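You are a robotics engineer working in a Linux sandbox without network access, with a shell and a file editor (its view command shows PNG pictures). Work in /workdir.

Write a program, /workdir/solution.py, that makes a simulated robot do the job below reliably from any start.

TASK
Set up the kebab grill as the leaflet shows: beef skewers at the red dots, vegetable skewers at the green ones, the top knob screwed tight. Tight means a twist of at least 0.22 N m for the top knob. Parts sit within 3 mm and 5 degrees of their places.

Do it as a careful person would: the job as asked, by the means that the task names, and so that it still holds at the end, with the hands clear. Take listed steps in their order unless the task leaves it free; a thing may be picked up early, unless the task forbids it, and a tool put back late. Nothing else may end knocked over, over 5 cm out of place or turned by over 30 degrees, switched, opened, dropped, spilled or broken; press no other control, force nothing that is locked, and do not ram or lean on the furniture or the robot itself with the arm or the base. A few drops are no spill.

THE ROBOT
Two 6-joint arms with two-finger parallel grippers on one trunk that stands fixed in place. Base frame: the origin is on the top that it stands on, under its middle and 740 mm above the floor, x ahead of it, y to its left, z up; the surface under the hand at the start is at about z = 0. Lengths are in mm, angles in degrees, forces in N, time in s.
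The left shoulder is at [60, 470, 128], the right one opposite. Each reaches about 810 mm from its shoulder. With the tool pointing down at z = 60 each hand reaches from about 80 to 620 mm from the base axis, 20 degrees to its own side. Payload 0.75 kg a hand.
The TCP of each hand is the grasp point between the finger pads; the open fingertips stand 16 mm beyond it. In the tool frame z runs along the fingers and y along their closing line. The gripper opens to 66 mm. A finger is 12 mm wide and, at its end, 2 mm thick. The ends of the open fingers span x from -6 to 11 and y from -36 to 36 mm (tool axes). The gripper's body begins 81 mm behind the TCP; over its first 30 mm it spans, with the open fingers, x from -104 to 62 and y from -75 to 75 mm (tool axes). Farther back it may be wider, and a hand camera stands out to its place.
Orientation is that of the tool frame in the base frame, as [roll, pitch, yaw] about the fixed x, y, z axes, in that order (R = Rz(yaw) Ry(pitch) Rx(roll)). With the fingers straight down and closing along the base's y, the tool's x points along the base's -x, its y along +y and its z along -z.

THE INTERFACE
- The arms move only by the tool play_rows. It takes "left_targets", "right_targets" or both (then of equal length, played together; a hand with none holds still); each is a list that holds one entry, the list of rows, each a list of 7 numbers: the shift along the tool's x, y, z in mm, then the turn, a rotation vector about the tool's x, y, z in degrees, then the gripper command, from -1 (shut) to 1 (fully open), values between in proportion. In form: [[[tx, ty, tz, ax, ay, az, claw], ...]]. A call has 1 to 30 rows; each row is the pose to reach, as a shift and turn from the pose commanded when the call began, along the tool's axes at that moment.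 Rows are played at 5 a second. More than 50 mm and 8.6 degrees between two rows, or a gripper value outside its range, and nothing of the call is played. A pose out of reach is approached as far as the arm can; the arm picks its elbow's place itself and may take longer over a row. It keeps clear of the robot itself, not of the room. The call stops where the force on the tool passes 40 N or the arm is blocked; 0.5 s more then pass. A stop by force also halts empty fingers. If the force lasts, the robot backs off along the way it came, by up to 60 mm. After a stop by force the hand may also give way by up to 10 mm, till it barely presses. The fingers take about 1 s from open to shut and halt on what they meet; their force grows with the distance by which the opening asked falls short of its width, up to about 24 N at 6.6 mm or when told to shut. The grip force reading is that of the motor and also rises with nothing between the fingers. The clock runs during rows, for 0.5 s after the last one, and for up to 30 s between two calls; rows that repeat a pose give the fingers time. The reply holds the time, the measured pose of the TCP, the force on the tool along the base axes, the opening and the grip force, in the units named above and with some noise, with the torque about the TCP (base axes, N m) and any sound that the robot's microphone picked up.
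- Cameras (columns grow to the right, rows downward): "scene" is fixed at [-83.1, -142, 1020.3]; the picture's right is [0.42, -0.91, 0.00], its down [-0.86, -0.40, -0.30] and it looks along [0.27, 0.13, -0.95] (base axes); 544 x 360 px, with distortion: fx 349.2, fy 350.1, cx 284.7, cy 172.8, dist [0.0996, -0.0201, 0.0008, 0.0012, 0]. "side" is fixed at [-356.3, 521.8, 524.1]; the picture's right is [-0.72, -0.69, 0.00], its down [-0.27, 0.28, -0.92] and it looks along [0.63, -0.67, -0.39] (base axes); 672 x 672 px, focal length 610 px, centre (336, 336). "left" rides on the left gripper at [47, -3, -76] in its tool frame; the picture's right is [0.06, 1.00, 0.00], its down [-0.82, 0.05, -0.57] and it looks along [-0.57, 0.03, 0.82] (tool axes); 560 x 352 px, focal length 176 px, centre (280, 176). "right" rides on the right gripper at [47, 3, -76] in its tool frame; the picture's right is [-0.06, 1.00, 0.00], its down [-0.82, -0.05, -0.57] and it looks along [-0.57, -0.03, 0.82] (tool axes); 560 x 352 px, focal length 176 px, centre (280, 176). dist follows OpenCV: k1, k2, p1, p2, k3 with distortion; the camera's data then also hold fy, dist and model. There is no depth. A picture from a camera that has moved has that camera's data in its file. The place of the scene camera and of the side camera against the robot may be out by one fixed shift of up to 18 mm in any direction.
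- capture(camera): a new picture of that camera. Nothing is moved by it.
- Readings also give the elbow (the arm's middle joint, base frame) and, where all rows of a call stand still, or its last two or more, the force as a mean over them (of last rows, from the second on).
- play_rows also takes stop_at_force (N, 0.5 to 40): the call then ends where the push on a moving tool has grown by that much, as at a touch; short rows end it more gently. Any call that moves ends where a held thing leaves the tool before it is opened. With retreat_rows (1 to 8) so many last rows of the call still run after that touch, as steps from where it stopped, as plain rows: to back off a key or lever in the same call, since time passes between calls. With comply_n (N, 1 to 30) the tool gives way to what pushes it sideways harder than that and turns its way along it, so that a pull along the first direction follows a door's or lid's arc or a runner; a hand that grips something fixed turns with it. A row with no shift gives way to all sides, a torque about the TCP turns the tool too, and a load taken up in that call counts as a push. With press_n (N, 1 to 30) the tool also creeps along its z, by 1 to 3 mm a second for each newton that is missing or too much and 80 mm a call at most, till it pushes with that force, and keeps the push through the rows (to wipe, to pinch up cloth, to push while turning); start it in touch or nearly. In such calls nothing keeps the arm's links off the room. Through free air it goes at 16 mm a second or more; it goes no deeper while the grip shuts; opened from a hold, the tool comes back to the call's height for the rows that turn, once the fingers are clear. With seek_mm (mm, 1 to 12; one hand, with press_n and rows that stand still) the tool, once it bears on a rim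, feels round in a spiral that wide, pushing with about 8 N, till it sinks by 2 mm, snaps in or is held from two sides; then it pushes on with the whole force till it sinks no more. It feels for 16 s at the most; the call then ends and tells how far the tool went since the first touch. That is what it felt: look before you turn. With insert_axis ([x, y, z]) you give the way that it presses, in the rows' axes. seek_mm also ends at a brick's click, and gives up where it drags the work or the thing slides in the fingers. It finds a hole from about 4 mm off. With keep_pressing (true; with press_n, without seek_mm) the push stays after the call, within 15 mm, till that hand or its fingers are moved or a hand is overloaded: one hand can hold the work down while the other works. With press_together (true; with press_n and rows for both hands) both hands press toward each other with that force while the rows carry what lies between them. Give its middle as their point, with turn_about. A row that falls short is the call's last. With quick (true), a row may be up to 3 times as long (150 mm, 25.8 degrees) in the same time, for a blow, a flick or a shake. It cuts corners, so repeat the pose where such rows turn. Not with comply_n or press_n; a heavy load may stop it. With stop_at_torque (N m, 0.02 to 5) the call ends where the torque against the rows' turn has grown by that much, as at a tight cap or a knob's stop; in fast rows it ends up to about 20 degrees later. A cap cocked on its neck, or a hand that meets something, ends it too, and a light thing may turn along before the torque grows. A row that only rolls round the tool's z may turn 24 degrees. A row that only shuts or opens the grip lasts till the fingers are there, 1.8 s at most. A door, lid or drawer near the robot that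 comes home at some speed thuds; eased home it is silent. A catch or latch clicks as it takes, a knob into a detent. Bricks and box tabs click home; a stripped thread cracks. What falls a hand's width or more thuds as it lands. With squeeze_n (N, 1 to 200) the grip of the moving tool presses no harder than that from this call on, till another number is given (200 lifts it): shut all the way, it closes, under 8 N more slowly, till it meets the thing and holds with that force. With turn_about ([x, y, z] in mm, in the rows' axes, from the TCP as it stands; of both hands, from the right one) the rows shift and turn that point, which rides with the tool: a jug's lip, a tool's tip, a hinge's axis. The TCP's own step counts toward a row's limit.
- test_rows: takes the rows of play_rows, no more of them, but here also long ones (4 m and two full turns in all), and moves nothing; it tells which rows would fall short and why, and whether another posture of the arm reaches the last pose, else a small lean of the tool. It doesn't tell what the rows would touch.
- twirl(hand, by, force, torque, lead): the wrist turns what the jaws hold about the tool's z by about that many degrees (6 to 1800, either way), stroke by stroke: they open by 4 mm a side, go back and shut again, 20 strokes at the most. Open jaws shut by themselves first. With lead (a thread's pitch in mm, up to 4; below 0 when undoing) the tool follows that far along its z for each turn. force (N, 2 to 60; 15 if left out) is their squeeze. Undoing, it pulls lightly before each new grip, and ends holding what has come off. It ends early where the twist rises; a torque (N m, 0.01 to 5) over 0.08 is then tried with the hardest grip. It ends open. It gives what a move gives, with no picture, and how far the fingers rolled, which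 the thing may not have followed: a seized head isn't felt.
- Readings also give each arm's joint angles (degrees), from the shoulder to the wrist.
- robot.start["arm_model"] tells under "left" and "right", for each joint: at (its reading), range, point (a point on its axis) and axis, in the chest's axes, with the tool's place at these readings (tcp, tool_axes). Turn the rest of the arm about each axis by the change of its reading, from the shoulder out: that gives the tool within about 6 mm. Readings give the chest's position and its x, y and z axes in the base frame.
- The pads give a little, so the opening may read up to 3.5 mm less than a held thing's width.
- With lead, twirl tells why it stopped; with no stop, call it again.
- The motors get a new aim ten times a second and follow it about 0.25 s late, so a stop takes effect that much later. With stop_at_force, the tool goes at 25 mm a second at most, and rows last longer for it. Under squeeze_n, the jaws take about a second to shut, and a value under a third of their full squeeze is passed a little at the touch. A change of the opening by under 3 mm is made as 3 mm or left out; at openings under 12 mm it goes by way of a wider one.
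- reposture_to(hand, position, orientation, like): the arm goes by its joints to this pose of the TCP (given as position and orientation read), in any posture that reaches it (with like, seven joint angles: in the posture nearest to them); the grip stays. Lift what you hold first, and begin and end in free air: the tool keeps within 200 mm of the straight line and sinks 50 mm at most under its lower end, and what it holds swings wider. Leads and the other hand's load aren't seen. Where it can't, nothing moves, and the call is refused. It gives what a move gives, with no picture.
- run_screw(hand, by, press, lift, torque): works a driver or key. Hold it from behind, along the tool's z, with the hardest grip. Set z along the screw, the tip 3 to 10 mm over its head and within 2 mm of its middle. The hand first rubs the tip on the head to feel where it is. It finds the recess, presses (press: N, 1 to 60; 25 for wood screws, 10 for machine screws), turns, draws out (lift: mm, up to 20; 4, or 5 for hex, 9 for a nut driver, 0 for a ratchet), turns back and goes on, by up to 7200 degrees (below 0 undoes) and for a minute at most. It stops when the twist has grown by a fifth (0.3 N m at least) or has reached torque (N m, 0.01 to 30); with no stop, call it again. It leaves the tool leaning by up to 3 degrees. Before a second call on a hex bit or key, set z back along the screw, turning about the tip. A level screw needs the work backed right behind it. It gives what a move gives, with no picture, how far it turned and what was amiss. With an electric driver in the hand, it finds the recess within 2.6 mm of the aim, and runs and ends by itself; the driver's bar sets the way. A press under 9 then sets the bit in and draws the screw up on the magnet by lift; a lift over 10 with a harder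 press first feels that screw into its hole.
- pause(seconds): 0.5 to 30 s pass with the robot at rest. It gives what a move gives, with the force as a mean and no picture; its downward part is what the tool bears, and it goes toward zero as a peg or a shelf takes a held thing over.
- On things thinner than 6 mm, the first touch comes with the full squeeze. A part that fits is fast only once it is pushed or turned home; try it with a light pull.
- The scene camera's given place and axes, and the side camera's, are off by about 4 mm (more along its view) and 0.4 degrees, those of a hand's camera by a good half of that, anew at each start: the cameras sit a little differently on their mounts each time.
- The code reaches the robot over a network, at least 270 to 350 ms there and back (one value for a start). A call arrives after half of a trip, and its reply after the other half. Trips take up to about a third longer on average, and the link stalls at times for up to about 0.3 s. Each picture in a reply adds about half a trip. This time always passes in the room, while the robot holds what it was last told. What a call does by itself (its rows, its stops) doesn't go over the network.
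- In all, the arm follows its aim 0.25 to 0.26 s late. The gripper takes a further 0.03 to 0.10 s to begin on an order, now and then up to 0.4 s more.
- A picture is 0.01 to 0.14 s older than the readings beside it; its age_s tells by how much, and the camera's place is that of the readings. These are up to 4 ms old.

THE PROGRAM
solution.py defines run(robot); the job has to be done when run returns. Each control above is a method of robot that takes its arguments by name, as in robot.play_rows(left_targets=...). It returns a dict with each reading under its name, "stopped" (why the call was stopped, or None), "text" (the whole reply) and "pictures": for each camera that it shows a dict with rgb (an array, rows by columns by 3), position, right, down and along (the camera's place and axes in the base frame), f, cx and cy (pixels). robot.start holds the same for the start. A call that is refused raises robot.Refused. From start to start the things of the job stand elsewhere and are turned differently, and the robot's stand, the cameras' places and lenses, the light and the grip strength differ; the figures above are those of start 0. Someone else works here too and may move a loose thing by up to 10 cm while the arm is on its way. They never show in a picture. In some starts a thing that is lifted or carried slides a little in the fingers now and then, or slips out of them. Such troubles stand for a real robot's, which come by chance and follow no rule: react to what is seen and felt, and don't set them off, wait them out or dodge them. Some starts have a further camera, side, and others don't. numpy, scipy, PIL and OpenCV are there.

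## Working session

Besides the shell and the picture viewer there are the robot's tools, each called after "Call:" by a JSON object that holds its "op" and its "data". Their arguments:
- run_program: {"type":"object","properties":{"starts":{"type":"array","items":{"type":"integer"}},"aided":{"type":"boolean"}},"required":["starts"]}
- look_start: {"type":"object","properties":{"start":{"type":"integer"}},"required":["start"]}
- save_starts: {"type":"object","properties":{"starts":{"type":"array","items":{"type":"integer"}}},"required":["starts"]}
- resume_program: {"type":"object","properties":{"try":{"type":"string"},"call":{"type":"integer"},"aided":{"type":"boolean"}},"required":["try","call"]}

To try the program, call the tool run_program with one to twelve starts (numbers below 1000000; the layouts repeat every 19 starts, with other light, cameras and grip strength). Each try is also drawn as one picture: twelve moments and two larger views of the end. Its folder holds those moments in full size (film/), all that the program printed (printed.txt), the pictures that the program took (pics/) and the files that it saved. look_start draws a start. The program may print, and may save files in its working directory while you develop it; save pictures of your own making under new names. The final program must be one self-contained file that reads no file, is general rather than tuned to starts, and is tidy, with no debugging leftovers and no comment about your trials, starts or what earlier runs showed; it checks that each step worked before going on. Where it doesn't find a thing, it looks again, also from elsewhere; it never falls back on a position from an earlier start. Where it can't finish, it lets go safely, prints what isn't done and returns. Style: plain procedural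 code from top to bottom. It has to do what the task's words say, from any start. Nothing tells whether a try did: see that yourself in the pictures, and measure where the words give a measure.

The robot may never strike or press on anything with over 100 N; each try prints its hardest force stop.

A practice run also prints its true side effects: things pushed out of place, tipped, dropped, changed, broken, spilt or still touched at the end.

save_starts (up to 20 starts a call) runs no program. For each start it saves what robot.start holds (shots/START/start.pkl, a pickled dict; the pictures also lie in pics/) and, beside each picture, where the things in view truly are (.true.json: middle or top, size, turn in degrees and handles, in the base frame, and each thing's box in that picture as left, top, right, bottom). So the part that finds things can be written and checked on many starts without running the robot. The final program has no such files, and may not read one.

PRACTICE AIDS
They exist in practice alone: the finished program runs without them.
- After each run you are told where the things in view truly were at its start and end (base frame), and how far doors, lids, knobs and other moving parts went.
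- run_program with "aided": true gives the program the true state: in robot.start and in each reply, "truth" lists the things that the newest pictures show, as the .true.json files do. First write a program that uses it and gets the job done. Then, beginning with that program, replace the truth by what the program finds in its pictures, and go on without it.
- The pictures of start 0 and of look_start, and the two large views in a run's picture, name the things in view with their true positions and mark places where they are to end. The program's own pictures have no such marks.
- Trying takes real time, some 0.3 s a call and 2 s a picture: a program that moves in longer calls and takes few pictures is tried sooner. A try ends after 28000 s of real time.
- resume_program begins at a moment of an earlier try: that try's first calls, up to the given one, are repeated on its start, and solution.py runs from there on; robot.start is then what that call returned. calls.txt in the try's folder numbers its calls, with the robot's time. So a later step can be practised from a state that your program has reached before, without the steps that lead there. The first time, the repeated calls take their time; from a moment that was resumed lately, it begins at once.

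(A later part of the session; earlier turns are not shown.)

```bash
cd /workdir && cat src/c_see.py src/d_move.py
```

```text
# ---------------------------------------------------------------- pictures and edge fitting

RED, LIGHT, COOL = np.array([1.0, -1, 0]), np.array([0.3, 0.4, 0.3]), np.array([-1.0, 0, 1])


def make_view(picture):
    u, _, vt = np.linalg.svd(np.array([picture["right"], picture["down"], picture["along"]], float).T)
    rgb = np.asarray(picture["rgb"], np.float32)
    return {"rgb": rgb, "T": frame(picture["position"], u @ vt), "dist": picture.get("dist"),
            "f": np.array([picture["f"], picture.get("fy", picture["f"])]),
            "c": np.array([picture["cx"], picture["cy"]]) - 0.5, "open": np.ones(rgb.shape[:2], np.float32)}


def project(view, P, T=None):
    T = view["T"] if T is None else T
    C = (np.asarray(P, float) - T[:3, 3]) @ T[:3, :3]
    n = np.clip(C[..., :2] / np.maximum(C[..., 2:], 1e-3), -30, 30)
    if view["dist"] is not None:
        k1, k2, p1, p2, k3 = view["dist"]
        x, y = n[..., 0], n[..., 1]
        r = np.minimum(x * x + y * y, 1.9)
        g = 1 + r * (k1 + r * (k2 + r * k3))
        n = np.stack([x * g + 2 * p1 * x * y + p2 * (r + 2 * x * x), y * g + p1 * (r + 2 * y * y) + 2 * p2 * x * y], -1)
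    return n * view["f"] + view["c"]


def sample(image, uv):
    flat = uv.reshape(-1, 2).astype(np.float32)
    padded = np.concatenate([flat, np.zeros((1024 - len(flat) % 1024, 2), np.float32)]).reshape(-1, 1024, 2)
    values = cv2.remap(image, padded, None, cv2.INTER_LINEAR, borderMode=cv2.BORDER_CONSTANT)
    return values.reshape((-1,) + image.shape[2:])[:len(flat)].reshape(uv.shape[:-1] + image.shape[2:])


def cover(view, P, grow=2, T=None):
    """Marks what lies behind the convex hull of the points as unseen."""
    hull = cv2.convexHull(np.round(project(view, P, T)).astype(np.int32))
    cv2.fillConvexPoly(view["open"], hull, 0)
    cv2.polylines(view["open"], [hull], True, 0, 2 * grow + 1)


def cover_fingers(view, mount, opening):
    for s in (-1, 1):
        rings = [[[x, s * (opening / 2 + y), z] for x in (-w, w) for y in (0, t)]
                 for z, w, t in ((16, 6, 2), (-46, 30, 26), (-66, 22, 26))]
        cover(view, rings[0] + rings[1], 4, mount)
        cover(view, rings[1] + rings[2], 8, mount)


def unblocked(eye, P, rows):
    """Whether the sight lines to the points miss the upright cylinders."""
    rows = np.asarray(rows, float).reshape(-1, 5)
    d, o = (P - eye)[:, None], eye[:2] - rows[:, :2]
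    a, b = (d[..., :2] ** 2).sum(-1) + 1e-9, (d[..., :2] * o).sum(-1)
    square = b * b - a * ((o * o).sum(-1) - rows[:, 2] ** 2)
    root, dz = np.sqrt(np.maximum(square, 0)), np.where(np.abs(d[..., 2]) < 1e-6, 1e-6, d[..., 2])
    t0, t1 = (rows[:, 3] - eye[2]) / dz, (rows[:, 4] - eye[2]) / dz
    enter = np.maximum(np.maximum((-b - root) / a, np.minimum(t0, t1)), 0)
    leave = np.minimum(np.minimum((-b + root) / a, np.maximum(t0, t1)), 1)
    return ~((square > 0) & ((leave - enter) * norm(d, axis=-1) > 1.5)).any(1)


def ring(r, z, n, colour=None, at=(0, 0), side=0, eye=None):
    """Edge points of a level circle as rows of place, tangent, outward direction and the colour that falls outward."""
    a = (np.arange(n) + 0.5) * 2 * np.pi / n
    rows = np.hstack([polar(r, a, z) + [at[0], at[1], 0], polar(1, a + np.pi / 2), polar(1, a),
                      np.tile(np.zeros(3) if colour is None else colour, (n, 1))])
    return rows[side * ((eye - rows[:, :3]) * rows[:, 6:9]).sum(1) > 0] if side else rows


def flanks(r, z0, z1, n, eye, colour=None, at=(0, 0)):
    """Edge points on the two outlines of an upright cylinder, as seen from the eye."""
    d = eye[:2] - at
    n = n if norm(d) > 1.1 * r else 0
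    a = np.repeat(bearing(d) + np.array([-1, 1]) * np.arccos(min(r / norm(d), 1)), n)
    return np.hstack([polar(r, a, np.tile(np.linspace(z0, z1, n), 2)) + [at[0], at[1], 0], np.tile(UP, (2 * n, 1)), polar(1, a),
                      np.tile(np.zeros(3) if colour is None else colour, (2 * n, 1))])


def edge_profiles(view, T, edges, reach):
    """Picture places, outward normals and edge strength along these normals; T is the camera in the edges' frame."""
    uv, ahead, outside = project(view, edges[:, :3] + 0.2 * np.stack([0 * edges[:, :3], edges[:, 3:6], edges[:, 6:9]]), T)
    along = unit(ahead - uv)
    normal = along[:, ::-1] * [1, -1]
    normal *= np.where(((outside - uv) * normal).sum(1) < 0, -1, 1)[:, None]
    steps = np.arange(-reach - 1, reach + 1.1, 0.5)
    line = uv[:, None] + steps[:, None] * normal[:, None]
    profile = sum(sample(view["rgb"], line + k * along[:, None]) for k in (-0.8, 0, 0.8)) / 3
    fall = profile[:, :-2] - profile[:, 2:]
    strength = np.where(edges[:, 9:].any(1)[:, None], (fall * edges[:, None, 9:]).sum(-1), norm(fall, axis=-1) / 1.7)
    return uv, normal, strength * (ndimage.minimum_filter1d(sample(view["open"], line), 5)[:, 1:-1] > 0.99)


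def find_edges(view, T, edges, reach, least=3.0):
    """The edges that were found, where they are in the picture, their normals and weights."""
    uv, normal, strength = edge_profiles(view, T, edges, reach)
    steps = np.arange(-reach - 0.5, reach + 0.6, 0.5)
    mid, low, high = strength[:, 1:-1], strength[:, :-2], strength[:, 2:]
    peaks = np.where((mid >= low) & (mid > high) & (low != 0) & (high != 0), mid, 0)
    k = np.argmax(peaks * np.exp(-0.5 * (steps[1:-1] / (0.7 * reach)) ** 2), 1)
    i = np.arange(len(k))
    offset = steps[1:-1][k] + 0.25 * (low - high)[i, k] / np.minimum((low + high - 2 * mid)[i, k], -1e-6)
    good = peaks[i, k] > least
    return edges[good], (uv + offset[:, None] * normal)[good], normal[good], np.minimum(peaks[i, k] / (4 * least), 1)[good]


def fit(shots, x0, spread, reaches=(3, 2, 1.5, 1.5), noise=0.35):
    """Fits x so that model edges meet those of the pictures.

    A shot is a view, a function of x that gives the camera in the model's frame, and a function of that camera
    that gives the edges. Returns x, its information matrix, the share of the edges in view that agree, and how many are in view."""
    x, spread = np.array(x0, float), np.array(spread, float)
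    for reach in reaches:
        found, total = [], 0
        for view, camera, model in shots:
            edges = model(camera(x))
            edges = edges[sample(view["open"], project(view, edges[:, :3], camera(x))) > 0.99]
            total += len(edges)
            if len(edges):
                found.append((view, camera) + find_edges(view, camera(x), edges, reach))
        if sum(len(f[2]) for f in found) < 6:
            return x, np.zeros((len(x), len(x))), 0.0, total
        weight = np.concatenate([f[5] for f in found])

        def miss(x):
            return np.concatenate([((project(v, e[:, :3], camera(x)) - uv) * n).sum(1) for v, camera, e, uv, n, _ in found])

        r = miss(x)
        J = np.stack([(miss(x + step) - r) * 100 for step in np.diag(spread / 100)], 1)
        u = np.zeros(len(x))
        for _ in range(6):
            w = weight / (1 + ((r + J @ u) / (0.3 * reach)) ** 2) ** 2 / noise ** 2
            H = (J.T * w) @ J
            u = -np.linalg.solve(H + np.eye(len(x)), J.T @ (w * r) + (x - x0) / spread)
        x = x + u * spread
    return x, H / np.outer(spread, spread), (np.abs(miss(x)) < 0.7).sum() / total, total


def best_shift(view, T, edges, reach):
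    """The shift of the picture, in pixels, at which it shows most of the edges, and how well it shows them."""
    edges = edges[sample(view["open"], project(view, edges[:, :3], T)) > 0.99]
    if len(edges) < 6:
        return np.zeros(2), 0.0
    uv, normal, _ = edge_profiles(view, T, edges, 0)
    smooth = cv2.GaussianBlur(view["rgb"], (0, 0), 1.2)
    slope = np.stack([cv2.Sobel(smooth, -1, 1, 0), cv2.Sobel(smooth, -1, 0, 1)], -1) / -8
    slope = np.pad(slope * view["open"][..., None, None], ((reach, reach), (reach, reach), (0, 0), (0, 0)))
    score = np.zeros((2 * reach + 1, 2 * reach + 1))
    for (u, v), n, colour in zip(np.round(uv).astype(int), normal, edges[:, 9:]):
        fall = slope[v:v + 2 * reach + 1, u:u + 2 * reach + 1] @ n
        s = np.maximum(fall @ colour, 0) if colour.any() else norm(fall, axis=-1) / 1.7
        score += s / (s + 6)
    return np.array(np.unravel_index(np.argmax(score), score.shape))[::-1] - reach, score.max() / len(edges)


def swing(view, T, point, shift):
    """The small turn of the camera that moves the point by that shift in the picture."""
    uv = project(view, point, T)
    a, b = (unit(np.r_[(p - view["c"]) / view["f"], 1]) for p in (uv, uv + shift))
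    return np.cross(b, a)
# ---------------------------------------------------------------- moving

bot = {}
FULL, NOTHING = 66.0, np.zeros((0, 4))
PARK = {"left": rad([10, -45, 105, 0, 95, 0]), "right": rad([-10, -45, 105, 0, 95, 0])}
GIVE = rad([0, 0.18, 0.19, 0.85, 0.55, 0])
STICK = rad([0.25, 0.22, 0.42, 0.15, 0.08, 0.25])


def trouble(why):
    raise RuntimeError(why)


def note_reply(reply):
    bot["reply"] = reply
    for h, arm in arms.items():
        arm["q"] = ik(h, read_pose(reply, h)) + arm["offset"]
        arm["T"] = fk(h, arm["q"])
        arm["opening"] = reply[h + "_opening"]


def call(name, **arguments):
    try:
        reply = getattr(bot["robot"], name)(**arguments)
    except bot["robot"].Refused as why:
        trouble("a call was refused: %s" % why)
    note_reply(reply)
    return reply


def weight_torques(h, q):
    elbow, wrist, _, _, _, R = chain(h, q)
    masses = ((0.8, 0.35 * SHOULDER[h] + 0.65 * elbow, 2), (0.32, 0.67 * elbow + 0.33 * wrist, 3),
              (0.41, 0.15 * elbow + 0.85 * wrist, 4), (0.67, wrist + 98 * R[:, 2] - 8 * R[:, 0], 6))
    return sum(-0.00981 * m * jacobian(h, q, p)[2] * (np.arange(6) < n) for m, p, n in masses)


def motor_aim(h, q):
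    """What the motors must be told for the joints to get to q, against sag and friction."""
    arm = arms[h]
    arm["way"] = np.clip(arm["way"] + (q - arm["goal"]) / rad(0.12), -1, 1)
    arm["goal"] = q
    load = weight_torques(h, q)
    return q - arm["offset"] - GIVE * load + arm["way"] * (STICK + [0, rad(0.065) * abs(load[1]), 0, 0, 0, 0]) + arm["trim"]


def play(h, qs, opening=None, **options):
    """Plays joint angles as rows; the grip goes to the opening, or stays. True if a stop that was asked for ended it."""
    arm = arms[h]
    arm["grip"] = arm["grip"] if opening is None else float(np.clip(2 * opening / FULL - 1, -1, 1))
    poses = fk(h, np.array([motor_aim(h, q) for q in qs]))
    steps = inv(arm["told"]) @ poses
    rows = np.c_[steps[:, :3, 3], deg(rotvec(steps[:, :3, :3])), np.full(len(steps), arm["grip"])]
    reply = call("play_rows", **{h + "_targets": [rows.tolist()]}, **options)
    arm["told"] = poses[-1]
    if reply["stopped"]:
        forget_aim(h)
        if not options or "left the tool" in reply["stopped"]:
            trouble("a move was " + reply["stopped"])
    return bool(reply["stopped"])


def forget_aim(h):
    """After a stop the motors' aim is known only roughly."""
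    arm = arms[h]
    arm.update(goal=arm["q"], way=np.zeros(6), trim=np.zeros(6), sure=False)
    arm["told"] = fk(h, motor_aim(h, arm["q"]))


def renew_aim(h):
    """Gives the motors a known aim where the arm stands, which must be in free air."""
    forget_aim(h)
    T = arms[h]["told"]
    call("reposture_to", hand=h, position=T[:3, 3].tolist(),
         orientation=Rotation.from_matrix(T[:3, :3]).as_euler("xyz", degrees=True).tolist())
    arms[h]["sure"] = True


def follow(h, path, pace=1.0, **options):
    """Moves along rows of joint angles, with soft starts and stops."""
    T = fk(h, path)
    cost = np.maximum.reduce([norm(np.diff(T[:, :3, 3], axis=0), axis=1) / 33, np.abs(np.diff(path, axis=0)).max(1) / rad(8),
                              norm(rotvec(np.swapaxes(T[:-1, :3, :3], 1, 2) @ T[1:, :3, :3]), axis=1) / rad(6.2)])
    s = np.r_[0, np.cumsum(cost / pace + 1e-9)]
    calls = int(np.ceil(s[-1] / 25))
    for i in range(calls):
        length = s[-1] / calls
        n = int(np.ceil(length)) + (2 if length > 1.5 else 0)
        w = np.minimum(np.minimum(np.arange(n), np.arange(n)[::-1]) + 1, 3)
        t = (i + np.cumsum(w) / w.sum()) * length
        if play(h, np.stack([np.interp(t, s, path[:, j]) for j in range(6)], 1), **options):
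            return True
    return False


def line(h, A, B, step=4.0):
    """Joint angles along the straight way between two tool poses."""
    spin = rotvec(B[:3, :3] @ A[:3, :3].T)
    t = np.linspace(0, 1, int(max(norm(B[:3, 3] - A[:3, 3]), 150 * norm(spin)) / step) + 2)[:, None]
    return ik(h, frame(A[:3, 3] + t * (B[:3, 3] - A[:3, 3]), Rotation.from_rotvec(t * spin).as_matrix() @ A[:3, :3]))


def glide(h, T, pace=0.4):
    follow(h, line(h, fk(h, arms[h]["goal"]), T), pace)


def raised(T, dz):
    return frame([0, 0, dz]) @ T


def miss_at(h, point):
    """How far a point of the tool is from where it was sent."""
    return apply(fk(h, arms[h]["goal"]), point) - apply(arms[h]["T"], point)


def trim_wrist(h, point, gain=0.7):
    """Has the next rows cancel the level miss of a point of the tool, mostly by the wrist, whose joints stick least."""
    arm = arms[h]
    ease = np.array([0.12, 0.05, 0.05, 1, 1, 0.3])
    J = jacobian(h, arm["q"], apply(arm["T"], point))
    J = np.vstack([J[:2], 0.1 * J[2:3], 25 * J[3:]]) * ease
    arm["trim"] = arm["trim"] + gain * ease * np.linalg.solve(J.T @ J + 400 * np.eye(6), J[:2].T @ miss_at(h, point)[:2])


def settle(h, point=(0, 0, 0), within=1.0, tries=5):
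    """Repeats the aim with corrections till a point of the tool is where it was sent."""
    arm = arms[h]
    for _ in range(tries):
        miss, lag = miss_at(h, point), arm["goal"] - arm["q"]
        if norm(miss) > 12 or norm(miss[:2]) < within and abs(miss[2]) < 2.5:
            break
        far = np.abs(lag) > rad(0.25)
        if far.any() and (norm(miss[:2]) > 3 or abs(miss[2]) > 2.5):
            arm["trim"] = np.clip(arm["trim"] + 0.6 * lag * far * (arm["way"] * np.sign(lag) > 0.5), -0.015, 0.015)
            arm["way"] = np.where(far, np.sign(lag), arm["way"])
        else:
            trim_wrist(h, point)
        play(h, [arm["goal"]])


def travel(h, q, margin=20.0, level=False):
    """Moves to the joint angles on a clear path; False if there is none."""
    arm = arms[h]
    if not arm["sure"] or norm(miss_at(h, (0, 0, 0))) > 10:
        renew_aim(h)
    path = level_path(h, fk(h, q), margin) if level else free_path(h, q, margin)
    if path is None:
        return False
    arm["trim"] = np.zeros(6)
    follow(h, path, 0.7 if len(arm["load"]) else 1.0)
    return True


def set_grip(h, opening, rows=1):
    play(h, [arms[h]["goal"]] * rows, opening)


def park(h):
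    """Takes the arm to its place of rest; where it must, through the top of the box of unseen things, or first straight up."""
    T, half = slabs["unknown"]
    for margin, sunk, rise in ((25, 0, 0), (12, 0, 0), (12, 40, 0), (12, 80, 0), (12, 999, 0), (8, 999, 40), (4, 999, 40)):
        beware(raised(T, -sunk), half)
        up = line(h, arms[h]["T"], raised(arms[h]["T"], rise))
        if rise and joint_room(h, up).min() > -2:
            follow(h, up, 0.3)
        parked = np.abs(arms[h]["goal"] - PARK[h]).max() < 0.02 or travel(h, PARK[h], margin)
        beware(T, half)
        if parked:
            return
    trouble("the %s arm has no clear way back" % h)


def look(camera):
    """A new picture with the poses of both hands; in that of a hand its fingers are marked as unseen."""
    view = make_view(bot["robot"].capture(camera=camera)["pictures"][camera])
    view["tools"] = {h: arms[h]["T"] for h in HANDS}
    if camera == "scene":
        view["T"] = bot["scene shift"] @ view["T"]
    else:
        arm = arms[camera]
        view.update(hand=camera, read=ik(camera, view["T"] @ inv(arm["given mount"])))
        place_view(view)
        cover_fingers(view, arm["mount"], arm["opening"])
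    return view


def place_view(view):
    arm = arms[view["hand"]]
    view["tool"] = fk(view["hand"], view["read"] + arm["offset"])
    view["T"] = view["tool"] @ arm["mount"]


def viewpoints(h, target, eyes, dip=14.0):
    """Joint angles that put the hand's camera at the eyes, rolled at random, with the target that far above the picture's middle."""
    ahead = unit(target - eyes)
    R = turn(2, bearing(ahead)) @ turn(1, np.arccos(ahead[:, 2])) @ turn(2, dice.uniform(-np.pi, np.pi, len(eyes))) @ turn(0, rad(-dip))
    return ik(h, frame(eyes, R) @ inv(arms[h]["mount"]))


def peer(h, P, walls, distances, rises, liking=lambda way: 1.0):
    """Takes the hand to where its camera sees the points past the walls, and gives its picture; None if it finds no such place."""
    arm, middle, n = arms[h], P.mean(0), 4000
    far, rise = dice.uniform(*distances, n), rad(dice.uniform(*rises, n))
    ways = polar(np.cos(rise), dice.uniform(-np.pi, np.pi, n), np.sin(rise))
    qs = viewpoints(h, middle, middle + far[:, None] * ways, dice.uniform(-25, 20, n))
    keep = np.flatnonzero(joint_room(h, qs) > 3)[:900]
    qs, far, ways, blank = qs[keep], far[keep], ways[keep], arm["blank"]
    cameras, walls = fk(h, qs) @ arm["mount"], np.vstack([walls, arm_posts(OTHER[h])])
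    seen = sample(blank["open"], project(blank, apply(inv(cameras), P), np.eye(4))) > 0.99
    seen = np.array([(row & unblocked(T[:3, 3], P, walls)).mean() for row, T in zip(seen, cameras)])
    worth = seen ** 4 * liking(ways) / far / (1 + 0.05 * np.abs(qs - arm["q"]).sum(1))
    if arm["opening"] < FULL - 4 and clearance(h, arm["q"], hand_balls(FULL))[0] > 5:
        set_grip(h, FULL)
    best = np.argsort(-worth)
    best = best[seen[best] > 0.6]
    for k in best[clearance(h, qs[best]) > 22][:3]:
        if travel(h, qs[k]):
            log("peer", h, seen[k], far[k], ways[k], float(np.mean(liking(ways[k:k + 1]))))
            return look(h)
    return None


def wake(robot):
    bot.update({"robot": robot, "scene shift": np.eye(4), "busy": None})
    cv2.setNumThreads(1)
    for h, arm in arms.items():
        blank = make_view(robot.start["pictures"][h])
        mount = inv(read_pose(robot.start, h)) @ blank["T"]
        cover_fingers(blank, mount, FULL - 6)
        blank["open"] = cv2.erode(blank["open"], np.ones((15, 15)), borderValue=0)
        del blank["rgb"]
        arm.update({"blank": blank, "given mount": mount, "mount": mount, "offset": np.zeros(6), "load": NOTHING, "grip": 1.0})
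    note_reply(robot.start)
    for h in HANDS:
        forget_aim(h)
```

```bash
cd /workdir && cat src/e_cal.py src/f_parts.py
```

```text
# ---------------------------------------------------------------- the base, and setting the arms right against it

PLATE, RIM, DOTS, PEGS, POST_TOP, STUD_TOP = 45.0, 101.0, 93.9, 60.0, 220.0, 254.0
grill = {"T": np.eye(4), "on": {"post": [[0, 0, 12, 0, POST_TOP]]}}


def base_edges(T, dots=True):
    eye = T[:3, 3]
    edges = [ring(RIM + 0.2, PLATE, 90, LIGHT, side=1, eye=eye), ring(RIM - 0.3, PLATE, 90, 0.7 * COOL + 0.6 * LIGHT, side=-1, eye=eye)]
    if len(grill["on"]) == 1:
        edges += [flanks(12, 60, 205, 12, eye), ring(12, PLATE, 16, side=1, eye=eye)]
    if dots:
        edges += [ring(5.4, PLATE, 14, RED * (1.5 if k % 2 else -1.5), polar(DOTS, k * np.pi / 3)) for k in range(6)]
    edges = np.vstack(edges)
    return edges[unblocked(eye, edges[:, :3], np.vstack(list(grill["on"].values())) - [0, 0, 0.2, 0, 0])]


def dot_angle(view, T):
    """How far the green dots are turned from the base's x axis."""
    a = rad(np.arange(360))
    uv = project(view, polar(np.array([[DOTS - 2], [DOTS], [DOTS + 2]]), a, PLATE), T)
    seen = sample(view["open"], uv) > 0.99
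    red = sample(view["rgb"], uv) @ RED
    red = np.clip((red - np.median(red[seen] if seen.any() else 0)) * seen, -25, 25).sum(0).reshape(3, 120).sum(0)
    return wrap(rad(np.argmax(ndimage.uniform_filter1d(np.roll(red, 60) - red, 6, mode="wrap"))), rad(120))


def sight_base(view, guess, rough):
    """The camera's pose against the base and how sure it is, from one picture; None if the base isn't seen."""
    start, middle, best = inv(guess) @ view["T"], np.array([0, 0, PLATE]), (0.55, None)
    spread = [15, 15, 15, 0.08, 0.08, 0.08]
    for roll in rad([0, -4, 4, -8, 8] if rough else [0]):
        T = start
        if rough:
            T = T @ nudge(np.r_[0, 0, 0, roll * unit(apply(inv(T), middle))])
            T = T @ nudge(np.r_[0, 0, 0, swing(view, T, middle, best_shift(view, T, base_edges(T, False), 36)[0])])
            T = T @ nudge(fit([(view, lambda x: T @ nudge(x), lambda C: base_edges(C, False))], np.zeros(6), spread, (8, 6, 4, 3, 2))[0])
            T = frame(R=turn(2, -dot_angle(view, T))) @ T
        x, H, share, _ = fit([(view, lambda x: T @ nudge(x), base_edges)], np.zeros(6), spread)
        if share > best[0]:
            doubt = 2 * np.linalg.inv(H + np.diag(np.power(spread, -2.0))) + np.diag([0.09] * 3 + [2e-6] * 3)
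            best = (share, (T @ nudge(x), np.linalg.inv(np.linalg.cholesky(doubt))))
        if share > 0.75:
            break
    return best[1]


def correct_arm(h, offset, mount):
    arms[h].update(goal=arms[h]["goal"] + offset - arms[h]["offset"], offset=offset, mount=mount)
    note_reply(bot["reply"])


def solve_arms(views, guess):
    """Joint offsets, camera mounts and the base's place that fit all sights of the base; returns the misfit of each."""
    spread = np.r_[25, 25, 3, 2.0, np.tile(np.r_[rad([1.5, 0.5, 0.6, 3, 3, 3]), 2, 2, 2, rad([0.25] * 3)], 2)]

    def unpack(u):
        x = u * spread
        return guess @ nudge(np.r_[x[:3], 0, 0, x[3]]), {
            h: (p[:6], arms[h]["given mount"] @ nudge(p[6:])) for h, p in zip(HANDS, x[4:].reshape(2, 12))}

    def misfit(u):
        B, own = unpack(u)
        E = np.array([inv(B @ v["sight"][0]) @ fk(v["hand"], v["read"] + own[v["hand"]][0]) @ own[v["hand"]][1] for v in views])
        return np.einsum("kij,kj->ki", np.array([v["sight"][1] for v in views]), np.c_[E[:, :3, 3], rotvec(E[:, :3, :3])])

    u = least_squares(lambda u: np.r_[misfit(u).ravel(), u], np.zeros(28), max_nfev=8).x
    u = least_squares(lambda u: np.r_[misfit(u).ravel(), u], u, loss="soft_l1", f_scale=2, max_nfev=12).x
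    grill["T"], own = unpack(u)
    for h in HANDS:
        correct_arm(h, *own[h])
    for view in views:
        place_view(view)
    return np.sqrt((misfit(u) ** 2).mean(1))


def mark_base(room=0.0):
    rows = np.array([[0, 0, 103, 0, PLATE], [0, 0, 4, 0, STUD_TOP]] + [[*polar(PEGS, k * np.pi / 3)[:2], 4, 0, PLATE + 13] for k in range(6)], float)
    for name, group in [("base", rows), *grill["on"].items()]:
        group = np.array(group, float)
        posts[name] = np.c_[apply(grill["T"], group[:, :3] * [1, 1, 0])[:, :2], group[:, 2] + room, group[:, 3:] + grill["T"][2, 3]]


def calibrate(count=7):
    """Looks at the base from many sides with both hands, to learn where the hands truly are; None if the base doesn't stay put."""
    views, guess = [], grill["T"]
    for h in HANDS:
        taken, misses = [], 0
        while len(taken) < count and misses < 4:
            sure = len(taken) >= 3
            middle = apply(grill["T"], [0, 0, PLATE + 25])
            qs = viewpoints(h, middle, middle + polar(dice.uniform(50, 230, 400), dice.uniform(-np.pi, np.pi, 400), dice.uniform(130 if sure else 230, 330, 400)))
            qs = qs[clearance(h, qs) > (28 if sure else 36)]
            novelty = norm((qs[:, None] - np.array(taken or [arms[h]["q"]])) * [2, 1.5, 1.5, 1, 1.5, 0.5], axis=-1).min(1)
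            misses += 1
            if not len(qs) or not travel(h, qs[np.argmax(novelty) if taken else np.argmin(novelty)], 24 if sure else 30):
                continue
            view = look(h)
            view["sight"] = sight_base(view, grill["T"], True)
            if view["sight"] is None:
                continue
            off = norm((view["T"] @ inv(view["sight"][0]))[:3, 3] - grill["T"][:3, 3])
            log("sight", h, off)
            if off > (90, 70, 45, 30)[min(len(taken), 3)]:
                break
            misses -= 1
            taken.append(arms[h]["q"])
            views.append(view)
            solve_arms(views, guess)
            mark_base(0 if len(views) > 2 else 15)
        park(h)
        at = spot_base(add_shades(look("scene")))
        if len(taken) < 5 or at is None or norm((at - guess[:3, 3])[:2]) > 8:
            return None
    for view in views:
        view["sight"] = sight_base(view, grill["T"], False) or view["sight"]
    misfit = solve_arms(views, guess)
    log("misfit", misfit)
    mark_base()
    return views if np.median(misfit) < 3 else None


# ---------------------------------------------------------------- the parts and how they look

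SKEWERS = ("beef skewer", "vegetable skewer")
SHAPES = {"collar": [[28, 0, 10], [20, 0, 20]], "guard": [[23, 0, 164]], "cup": [[26, 0, 13], [10, 0, 42]],
          "star": [[73, 0, 4], [13, 0, 16]], "knob": [[17, 0, 22]], **{k: [[2, 0, 30], [19, 30, 150], [5, 150, 190]] for k in SKEWERS}}
PIECES = {SKEWERS[0]: ((40, 62), (69, 91), (98, 120), (127, 149)), SKEWERS[1]: ((40, 58), (76, 99), (116, 140))}
IN_RACK = 12.0
parts = []


def outline(edges, eye):
    """The edges that lie on the outline of a convex body."""
    normal = unit(np.cross(edges[:, 3:6], edges[:, :3] - eye))
    normal *= np.where((normal * edges[:, 6:9]).sum(1) < 0, -1, 1)[:, None]
    return edges[((normal @ edges[:, :3].T).max(1) - (normal * edges[:, :3]).sum(1)) < 0.15]


def part_edges(kind, T):
    """The edges of a part that a camera at T in its frame can see."""
    eye, solid = T[:3, 3], [[0, 0, 0.1, 0, 0.1]]
    above = eye[2] > 13 + 0.4 * norm(eye[:2])
    if kind == "collar":
        edges = [ring(27.9, 10.7, 48), ring(18.1, 21, 32), ring(12.3, 21, 28), ring(28, -0.5, 48, side=int(above), eye=eye),
                 ring(12.3, 0, 28), flanks(28, 2, 8, 3, eye), flanks(20.2, 12, 17, 4, eye)]
        solid = [[0, 0, 19, 0.1, 19], [0, 0, 27, 1, 10]]
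    elif kind == "guard":
        edges = [flanks(22.4, 152, 162, 4, eye), flanks(22.5, 4, 145, 18, eye)]
        edges += [ring(22.5, z, 36, side=1, eye=eye) for z in (0, 13.5, 56.5, 104, 150.5)]
        if eye[2] > 164 + 0.2 * norm(eye[:2]):
            edges += [ring(22.4, 164, 44), ring(20.8, 164, 44)] + [ring(22.2, z, 36, side=-1, eye=eye) for z in (60, 108.2)]
        else:
            edges += [ring(22.5, z, 36, side=1, eye=eye) for z in (60, 107.5, 164)]
    elif kind == "cup":
        edges = [ring(26.2, 13.5, 44), ring(9.2, 42, 28), ring(4.8, 42, 20), flanks(10, 15, 38, 5 if above else 9, eye)]
        edges += [ring(24.6, 13.5, 52), ring(20.4, 2.6, 44, side=-1, eye=eye)] if above else [ring(21.5, 0, 40), ring(3.7, 0, 14)]
        solid = [[0, 0, 9, 0.5, 41]] + [[0, 0, 20.5, 0.5, 13], [0, 0, 23.5, 7, 13]] * (not above)
    elif kind == "star":
        edges = [ring(12.7, 16, 24), ring(4.6, 16, 12)]
        for a in np.arange(6) * np.pi / 3:
            edges += [ring(12.2, 3.4, 12, at=polar(PEGS, a)[:2]), ring(9.2, 3.4, 12, at=polar(PEGS, a)[:2])]
            edges += [[np.r_[polar(r, a, 3.6) + polar(3.7, a + s), polar(1, a), polar(1, a + s), 0, 0, 0]]
                      for r in (20, 28, 36, 44) for s in (-np.pi / 2, np.pi / 2)]
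        solid = [[0, 0, 12, 0, 15]]
    elif kind == "knob":
        hull = [ring(r, z, 50, -LIGHT) for r, z in ((13.2, 21.4), (16.3, 15.8), (16.3, 6.1), (8, 0))]
        edges = [outline(np.vstack(hull + [flanks(16.3, 8, 14, 3, eye, -LIGHT)]), eye)]
        edges += [ring(13.2, 21.4, 40)] if above else [ring(4, 0, 16), ring(8, 0, 16)] if eye[2] < -40 else []
    else:
        colour = RED if kind == SKEWERS[0] else -RED
        hull = [ring(r, z, 24, colour) for r, z in ((2, 190), (4.7, 183.5), (4.7, 156.5), (3.4, 154.5))]
        edges = [outline(np.vstack(hull + [flanks(4.7, 159, 181, 8, eye, colour)]), eye)]
    edges = np.vstack(edges)
    return edges[unblocked(eye, edges[:, :3], solid)]


def edge_scores(view, edges, poses):
    """How well the picture shows the edges, for each of their poses against the camera."""
    if "slope" not in view:
        smooth = cv2.GaussianBlur(view["rgb"], (0, 0), 1.0)
        view["slope"] = [cv2.Sobel(smooth, -1, *d) / -8 for d in ((1, 0), (0, 1))]
    edges, scores = np.float32(edges), []
    coloured = edges[:, 9:].any(1)
    for T in np.array_split(np.float32(poses), 1 + len(poses) * len(edges) // 30000):
        (x, y, z), tangent, outward = (np.moveaxis(T[:, :3, :3] @ edges[:, k:k + 3].T + (k == 0) * T[:, :3, 3:], 1, 0) for k in (0, 3, 6))
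        x, y = x / np.maximum(z, 1), y / np.maximum(z, 1)
        ax, ay = tangent[0] - x * tangent[2], tangent[1] - y * tangent[2]
        scale = np.copysign(1 / (np.hypot(ax, ay) + 1e-6), (outward[0] - x * outward[2]) * ay - (outward[1] - y * outward[2]) * ax)
        ax, ay = (ax * scale)[..., None], (ay * scale)[..., None]
        uv = np.stack([x, y], -1) * np.float32(view["f"]) + np.float32(view["c"])
        gx, gy = (sample(g, uv) for g in view["slope"])
        fall, stray = gx * ay - gy * ax, gx * ax + gy * ay
        size, noise, tint = (np.einsum("...i,...i", a, b) for a, b in ((fall, fall), (stray, stray), (fall, edges[:, 9:])))
        s = np.where(coloured, tint, np.sqrt(size) / 1.7) - np.sqrt(noise) / 1.7
        seen = sample(view["open"], uv) > 0.99
        scores.append((seen * s / (np.abs(s) + 2)).sum(1) / np.maximum(seen.sum(1), 0.6 * len(edges) + 1))
    return np.concatenate(scores)


def walls_round(T):
    """The upright cylinders that may hide a part at this pose."""
    rows = np.vstack([group for group in posts.values()]).astype(float)
    return rows[(norm(rows[:, :2] - T[:2, 3], axis=1) > 25) & (rows[:, 4] > T[2, 3] + 3)]


def best_fit(views, model, poses, score, cost, middle, spread, tries):
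    """Refines the best-scoring poses of a part about a point of its axis; returns the winner and the share of its edges that agree."""
    probes = apply(poses, middle * UP + 25 * np.vstack([np.eye(3), -np.eye(3)]))
    apart = norm(probes[0].mean(0) - views[0]["T"][:3, 3]) / 55
    score, best = score - cost, (0.0, poses[np.argmin(cost)], 0.0)
    for _ in range(tries):
        k = np.argmax(score)
        pivot, doubt = spread(poses[k])
        P = frame(probes[k].mean(0), pivot)
        rest = inv(poses[k]) @ P
        shots = [(v, lambda u, v=v: rest @ inv(P @ nudge(u)) @ v["T"], lambda C, v=v: model(v, C)) for v in views]
        u, _, share, count = fit(shots, np.zeros(6), doubt)
        if share * count >= 12 and share - 2 * cost[k] > best[0]:
            best = share - 2 * cost[k], P @ nudge(u) @ inv(rest), share
        score[norm(probes - probes[k], axis=-1).max(1) < apart] = -9
    return best[1:]


def upright(T):
    return T[2, 2] > 0.99


def shifted(T, reach, step):
    """The pose moved to each point of a level grid."""
    shifts = np.arange(-(reach // step), reach // step + 1) * step
    return frame(np.stack(np.meshgrid(shifts, shifts, 0.0), -1).reshape(-1, 3) + T[:3, 3], T[:3, :3])


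def locate(views, kind, starts, reach, rise=0.2, tries=4, lean=1e-4):
    """Looks for a part within reach of one or more supposed poses; returns its pose and the share of its edges that agree."""
    starts, middle = starts.reshape(-1, 4, 4), 172 if kind in SKEWERS else SHAPES[kind][-1][2] / 2
    if kind == "star":
        starts = (starts[:, None] @ frame(R=turn(2, rad(np.arange(-30, 30, 3) if reach > 9 else np.arange(-14, 15, 2))))).reshape(-1, 4, 4)
    walls = walls_round(starts[0])

    def model(view, C):
        edges = part_edges(kind, C)
        return edges[unblocked(view["T"][:3, 3], apply(view["T"] @ inv(C), edges[:, :3]), walls)]

    def spread(T):
        tilt = lean if upright(T) else 0.01 if kind in SKEWERS else 0.04
        return np.eye(3), [3, 3, rise if upright(T) else 2, tilt, tilt, 1e-4 if upright(T) and kind != "star" else 0.06]

    step = min(norm(v["T"][:3, 3] - apply(starts[0], [0, 0, SHAPES[kind][-1][2]])) for v in views) / 100
    poses = np.array([shifted(T, reach, step) for T in starts])
    score = [np.mean([edge_scores(v, model(v, inv(T) @ v["T"]), inv(v["T"]) @ grid) for v in views], 0) for T, grid in zip(starts, poses)]
    cost = 0.014 / max(reach, 14) * norm(poses[..., :3, 3] - starts[:, None, :3, 3], axis=-1)
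    return best_fit(views, model, poses.reshape(-1, 4, 4), np.ravel(score), cost.ravel(), middle, spread, tries)


def food_scores(view, kind, poses):
    """How well the red or green pieces in the picture suit a skewer at each of the poses."""
    u, z = np.meshgrid(np.arange(-20, 21, 2.5), np.arange(10.5, 150, 2.5))
    inside = np.any([(z > a) & (z < b) for a, b in PIECES[kind]], 0)
    weight = (np.where(inside, np.cos(u * np.pi / 25), -0.6 * (np.abs(u) < 11)) * (175 - z)).ravel()
    image, scores = np.dstack([food_map(view, kind), view["open"]]), []
    for T in np.array_split(poses, 1 + len(poses) // 200):
        food, seen = np.moveaxis(sample(image, beside(view, T, u, z)), -1, 0)
        scores.append(food @ weight / np.maximum(seen @ np.maximum(weight, 0), 0.4 * np.maximum(weight, 0).sum()))
    return np.concatenate(scores)


def food_map(view, kind):
    r, g, b = np.moveaxis(np.log(view["rgb"] + 6), -1, 0)
    tint = np.minimum(r - g, r - 2 * g + b) if kind == SKEWERS[0] else 1.5 * np.minimum(g - r, g - b)
    return np.clip((tint - 0.15) / 0.3, 0, 1) * view["open"]


def beside(view, poses, u, z):
    """Picture places of points beside the axes of the poses, in planes that face the camera."""
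    axis = poses[:, None, :3, 2]
    side = unit(np.cross(axis, view["T"][:3, 3] - poses[:, None, :3, 3]))
    return project(view, poses[:, None, :3, 3] + u.reshape(-1, 1) * side + z.reshape(-1, 1) * axis)


def rod_scores(view, poses):
    """How well the bare end of a skewer stands out at each of the poses."""
    u, z = np.meshgrid([-2.8, 0, 2.8], np.arange(6, 32, 1.5))
    left, rod, right = np.moveaxis(sample(view["rgb"], beside(view, poses, u, z)).reshape(len(poses), -1, 3, 3), 2, 0)
    return norm(np.median(2 * rod - left - right, 1), axis=-1) - norm(np.median(left - right, 1), axis=-1)


def part_balls(kind):
    """Balls (x, y, z, radius) that fill a part."""
    rows = []
    for r, foot, top in SHAPES[kind]:
        size = min(r, max((top - foot) / 2, 4))
        heights = np.linspace(foot + size, top - size, min(int((top - foot) / size), 7)) if top - foot > 2.5 * size else [(foot + top) / 2]
        n = min(int(np.ceil(2 * np.pi * (r - size) / size)), 18)
        rows += [[*p, size] for z in heights for p in polar(r - size, np.linspace(0, 2 * np.pi, max(n, 1), endpoint=False), z)]
    return np.array(rows)


def mark_part(part):
    T = part["T"]
    if upright(T):
        posts[part["name"]] = np.array([[*T[:2, 3], r, T[2, 3] + foot, T[2, 3] + top] for r, foot, top in SHAPES[part["kind"]]])
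    else:
        balls = part_balls(part["kind"])
        posts[part["name"]] = np.array([[x, y, r, z - r, z + r] for (x, y, z), r in zip(apply(T, balls[:, :3]), balls[:, 3])])


def add_part(kind, T):
    name = "%s %d" % (kind, 1 + sum(p["kind"] == kind for p in parts))
    parts.append({"kind": kind, "jaws": GRASPS[kind][2:4], "name": name, "T": T, "placed": False, "touches": 0})
    mark_part(parts[-1])
    return parts[-1]
```

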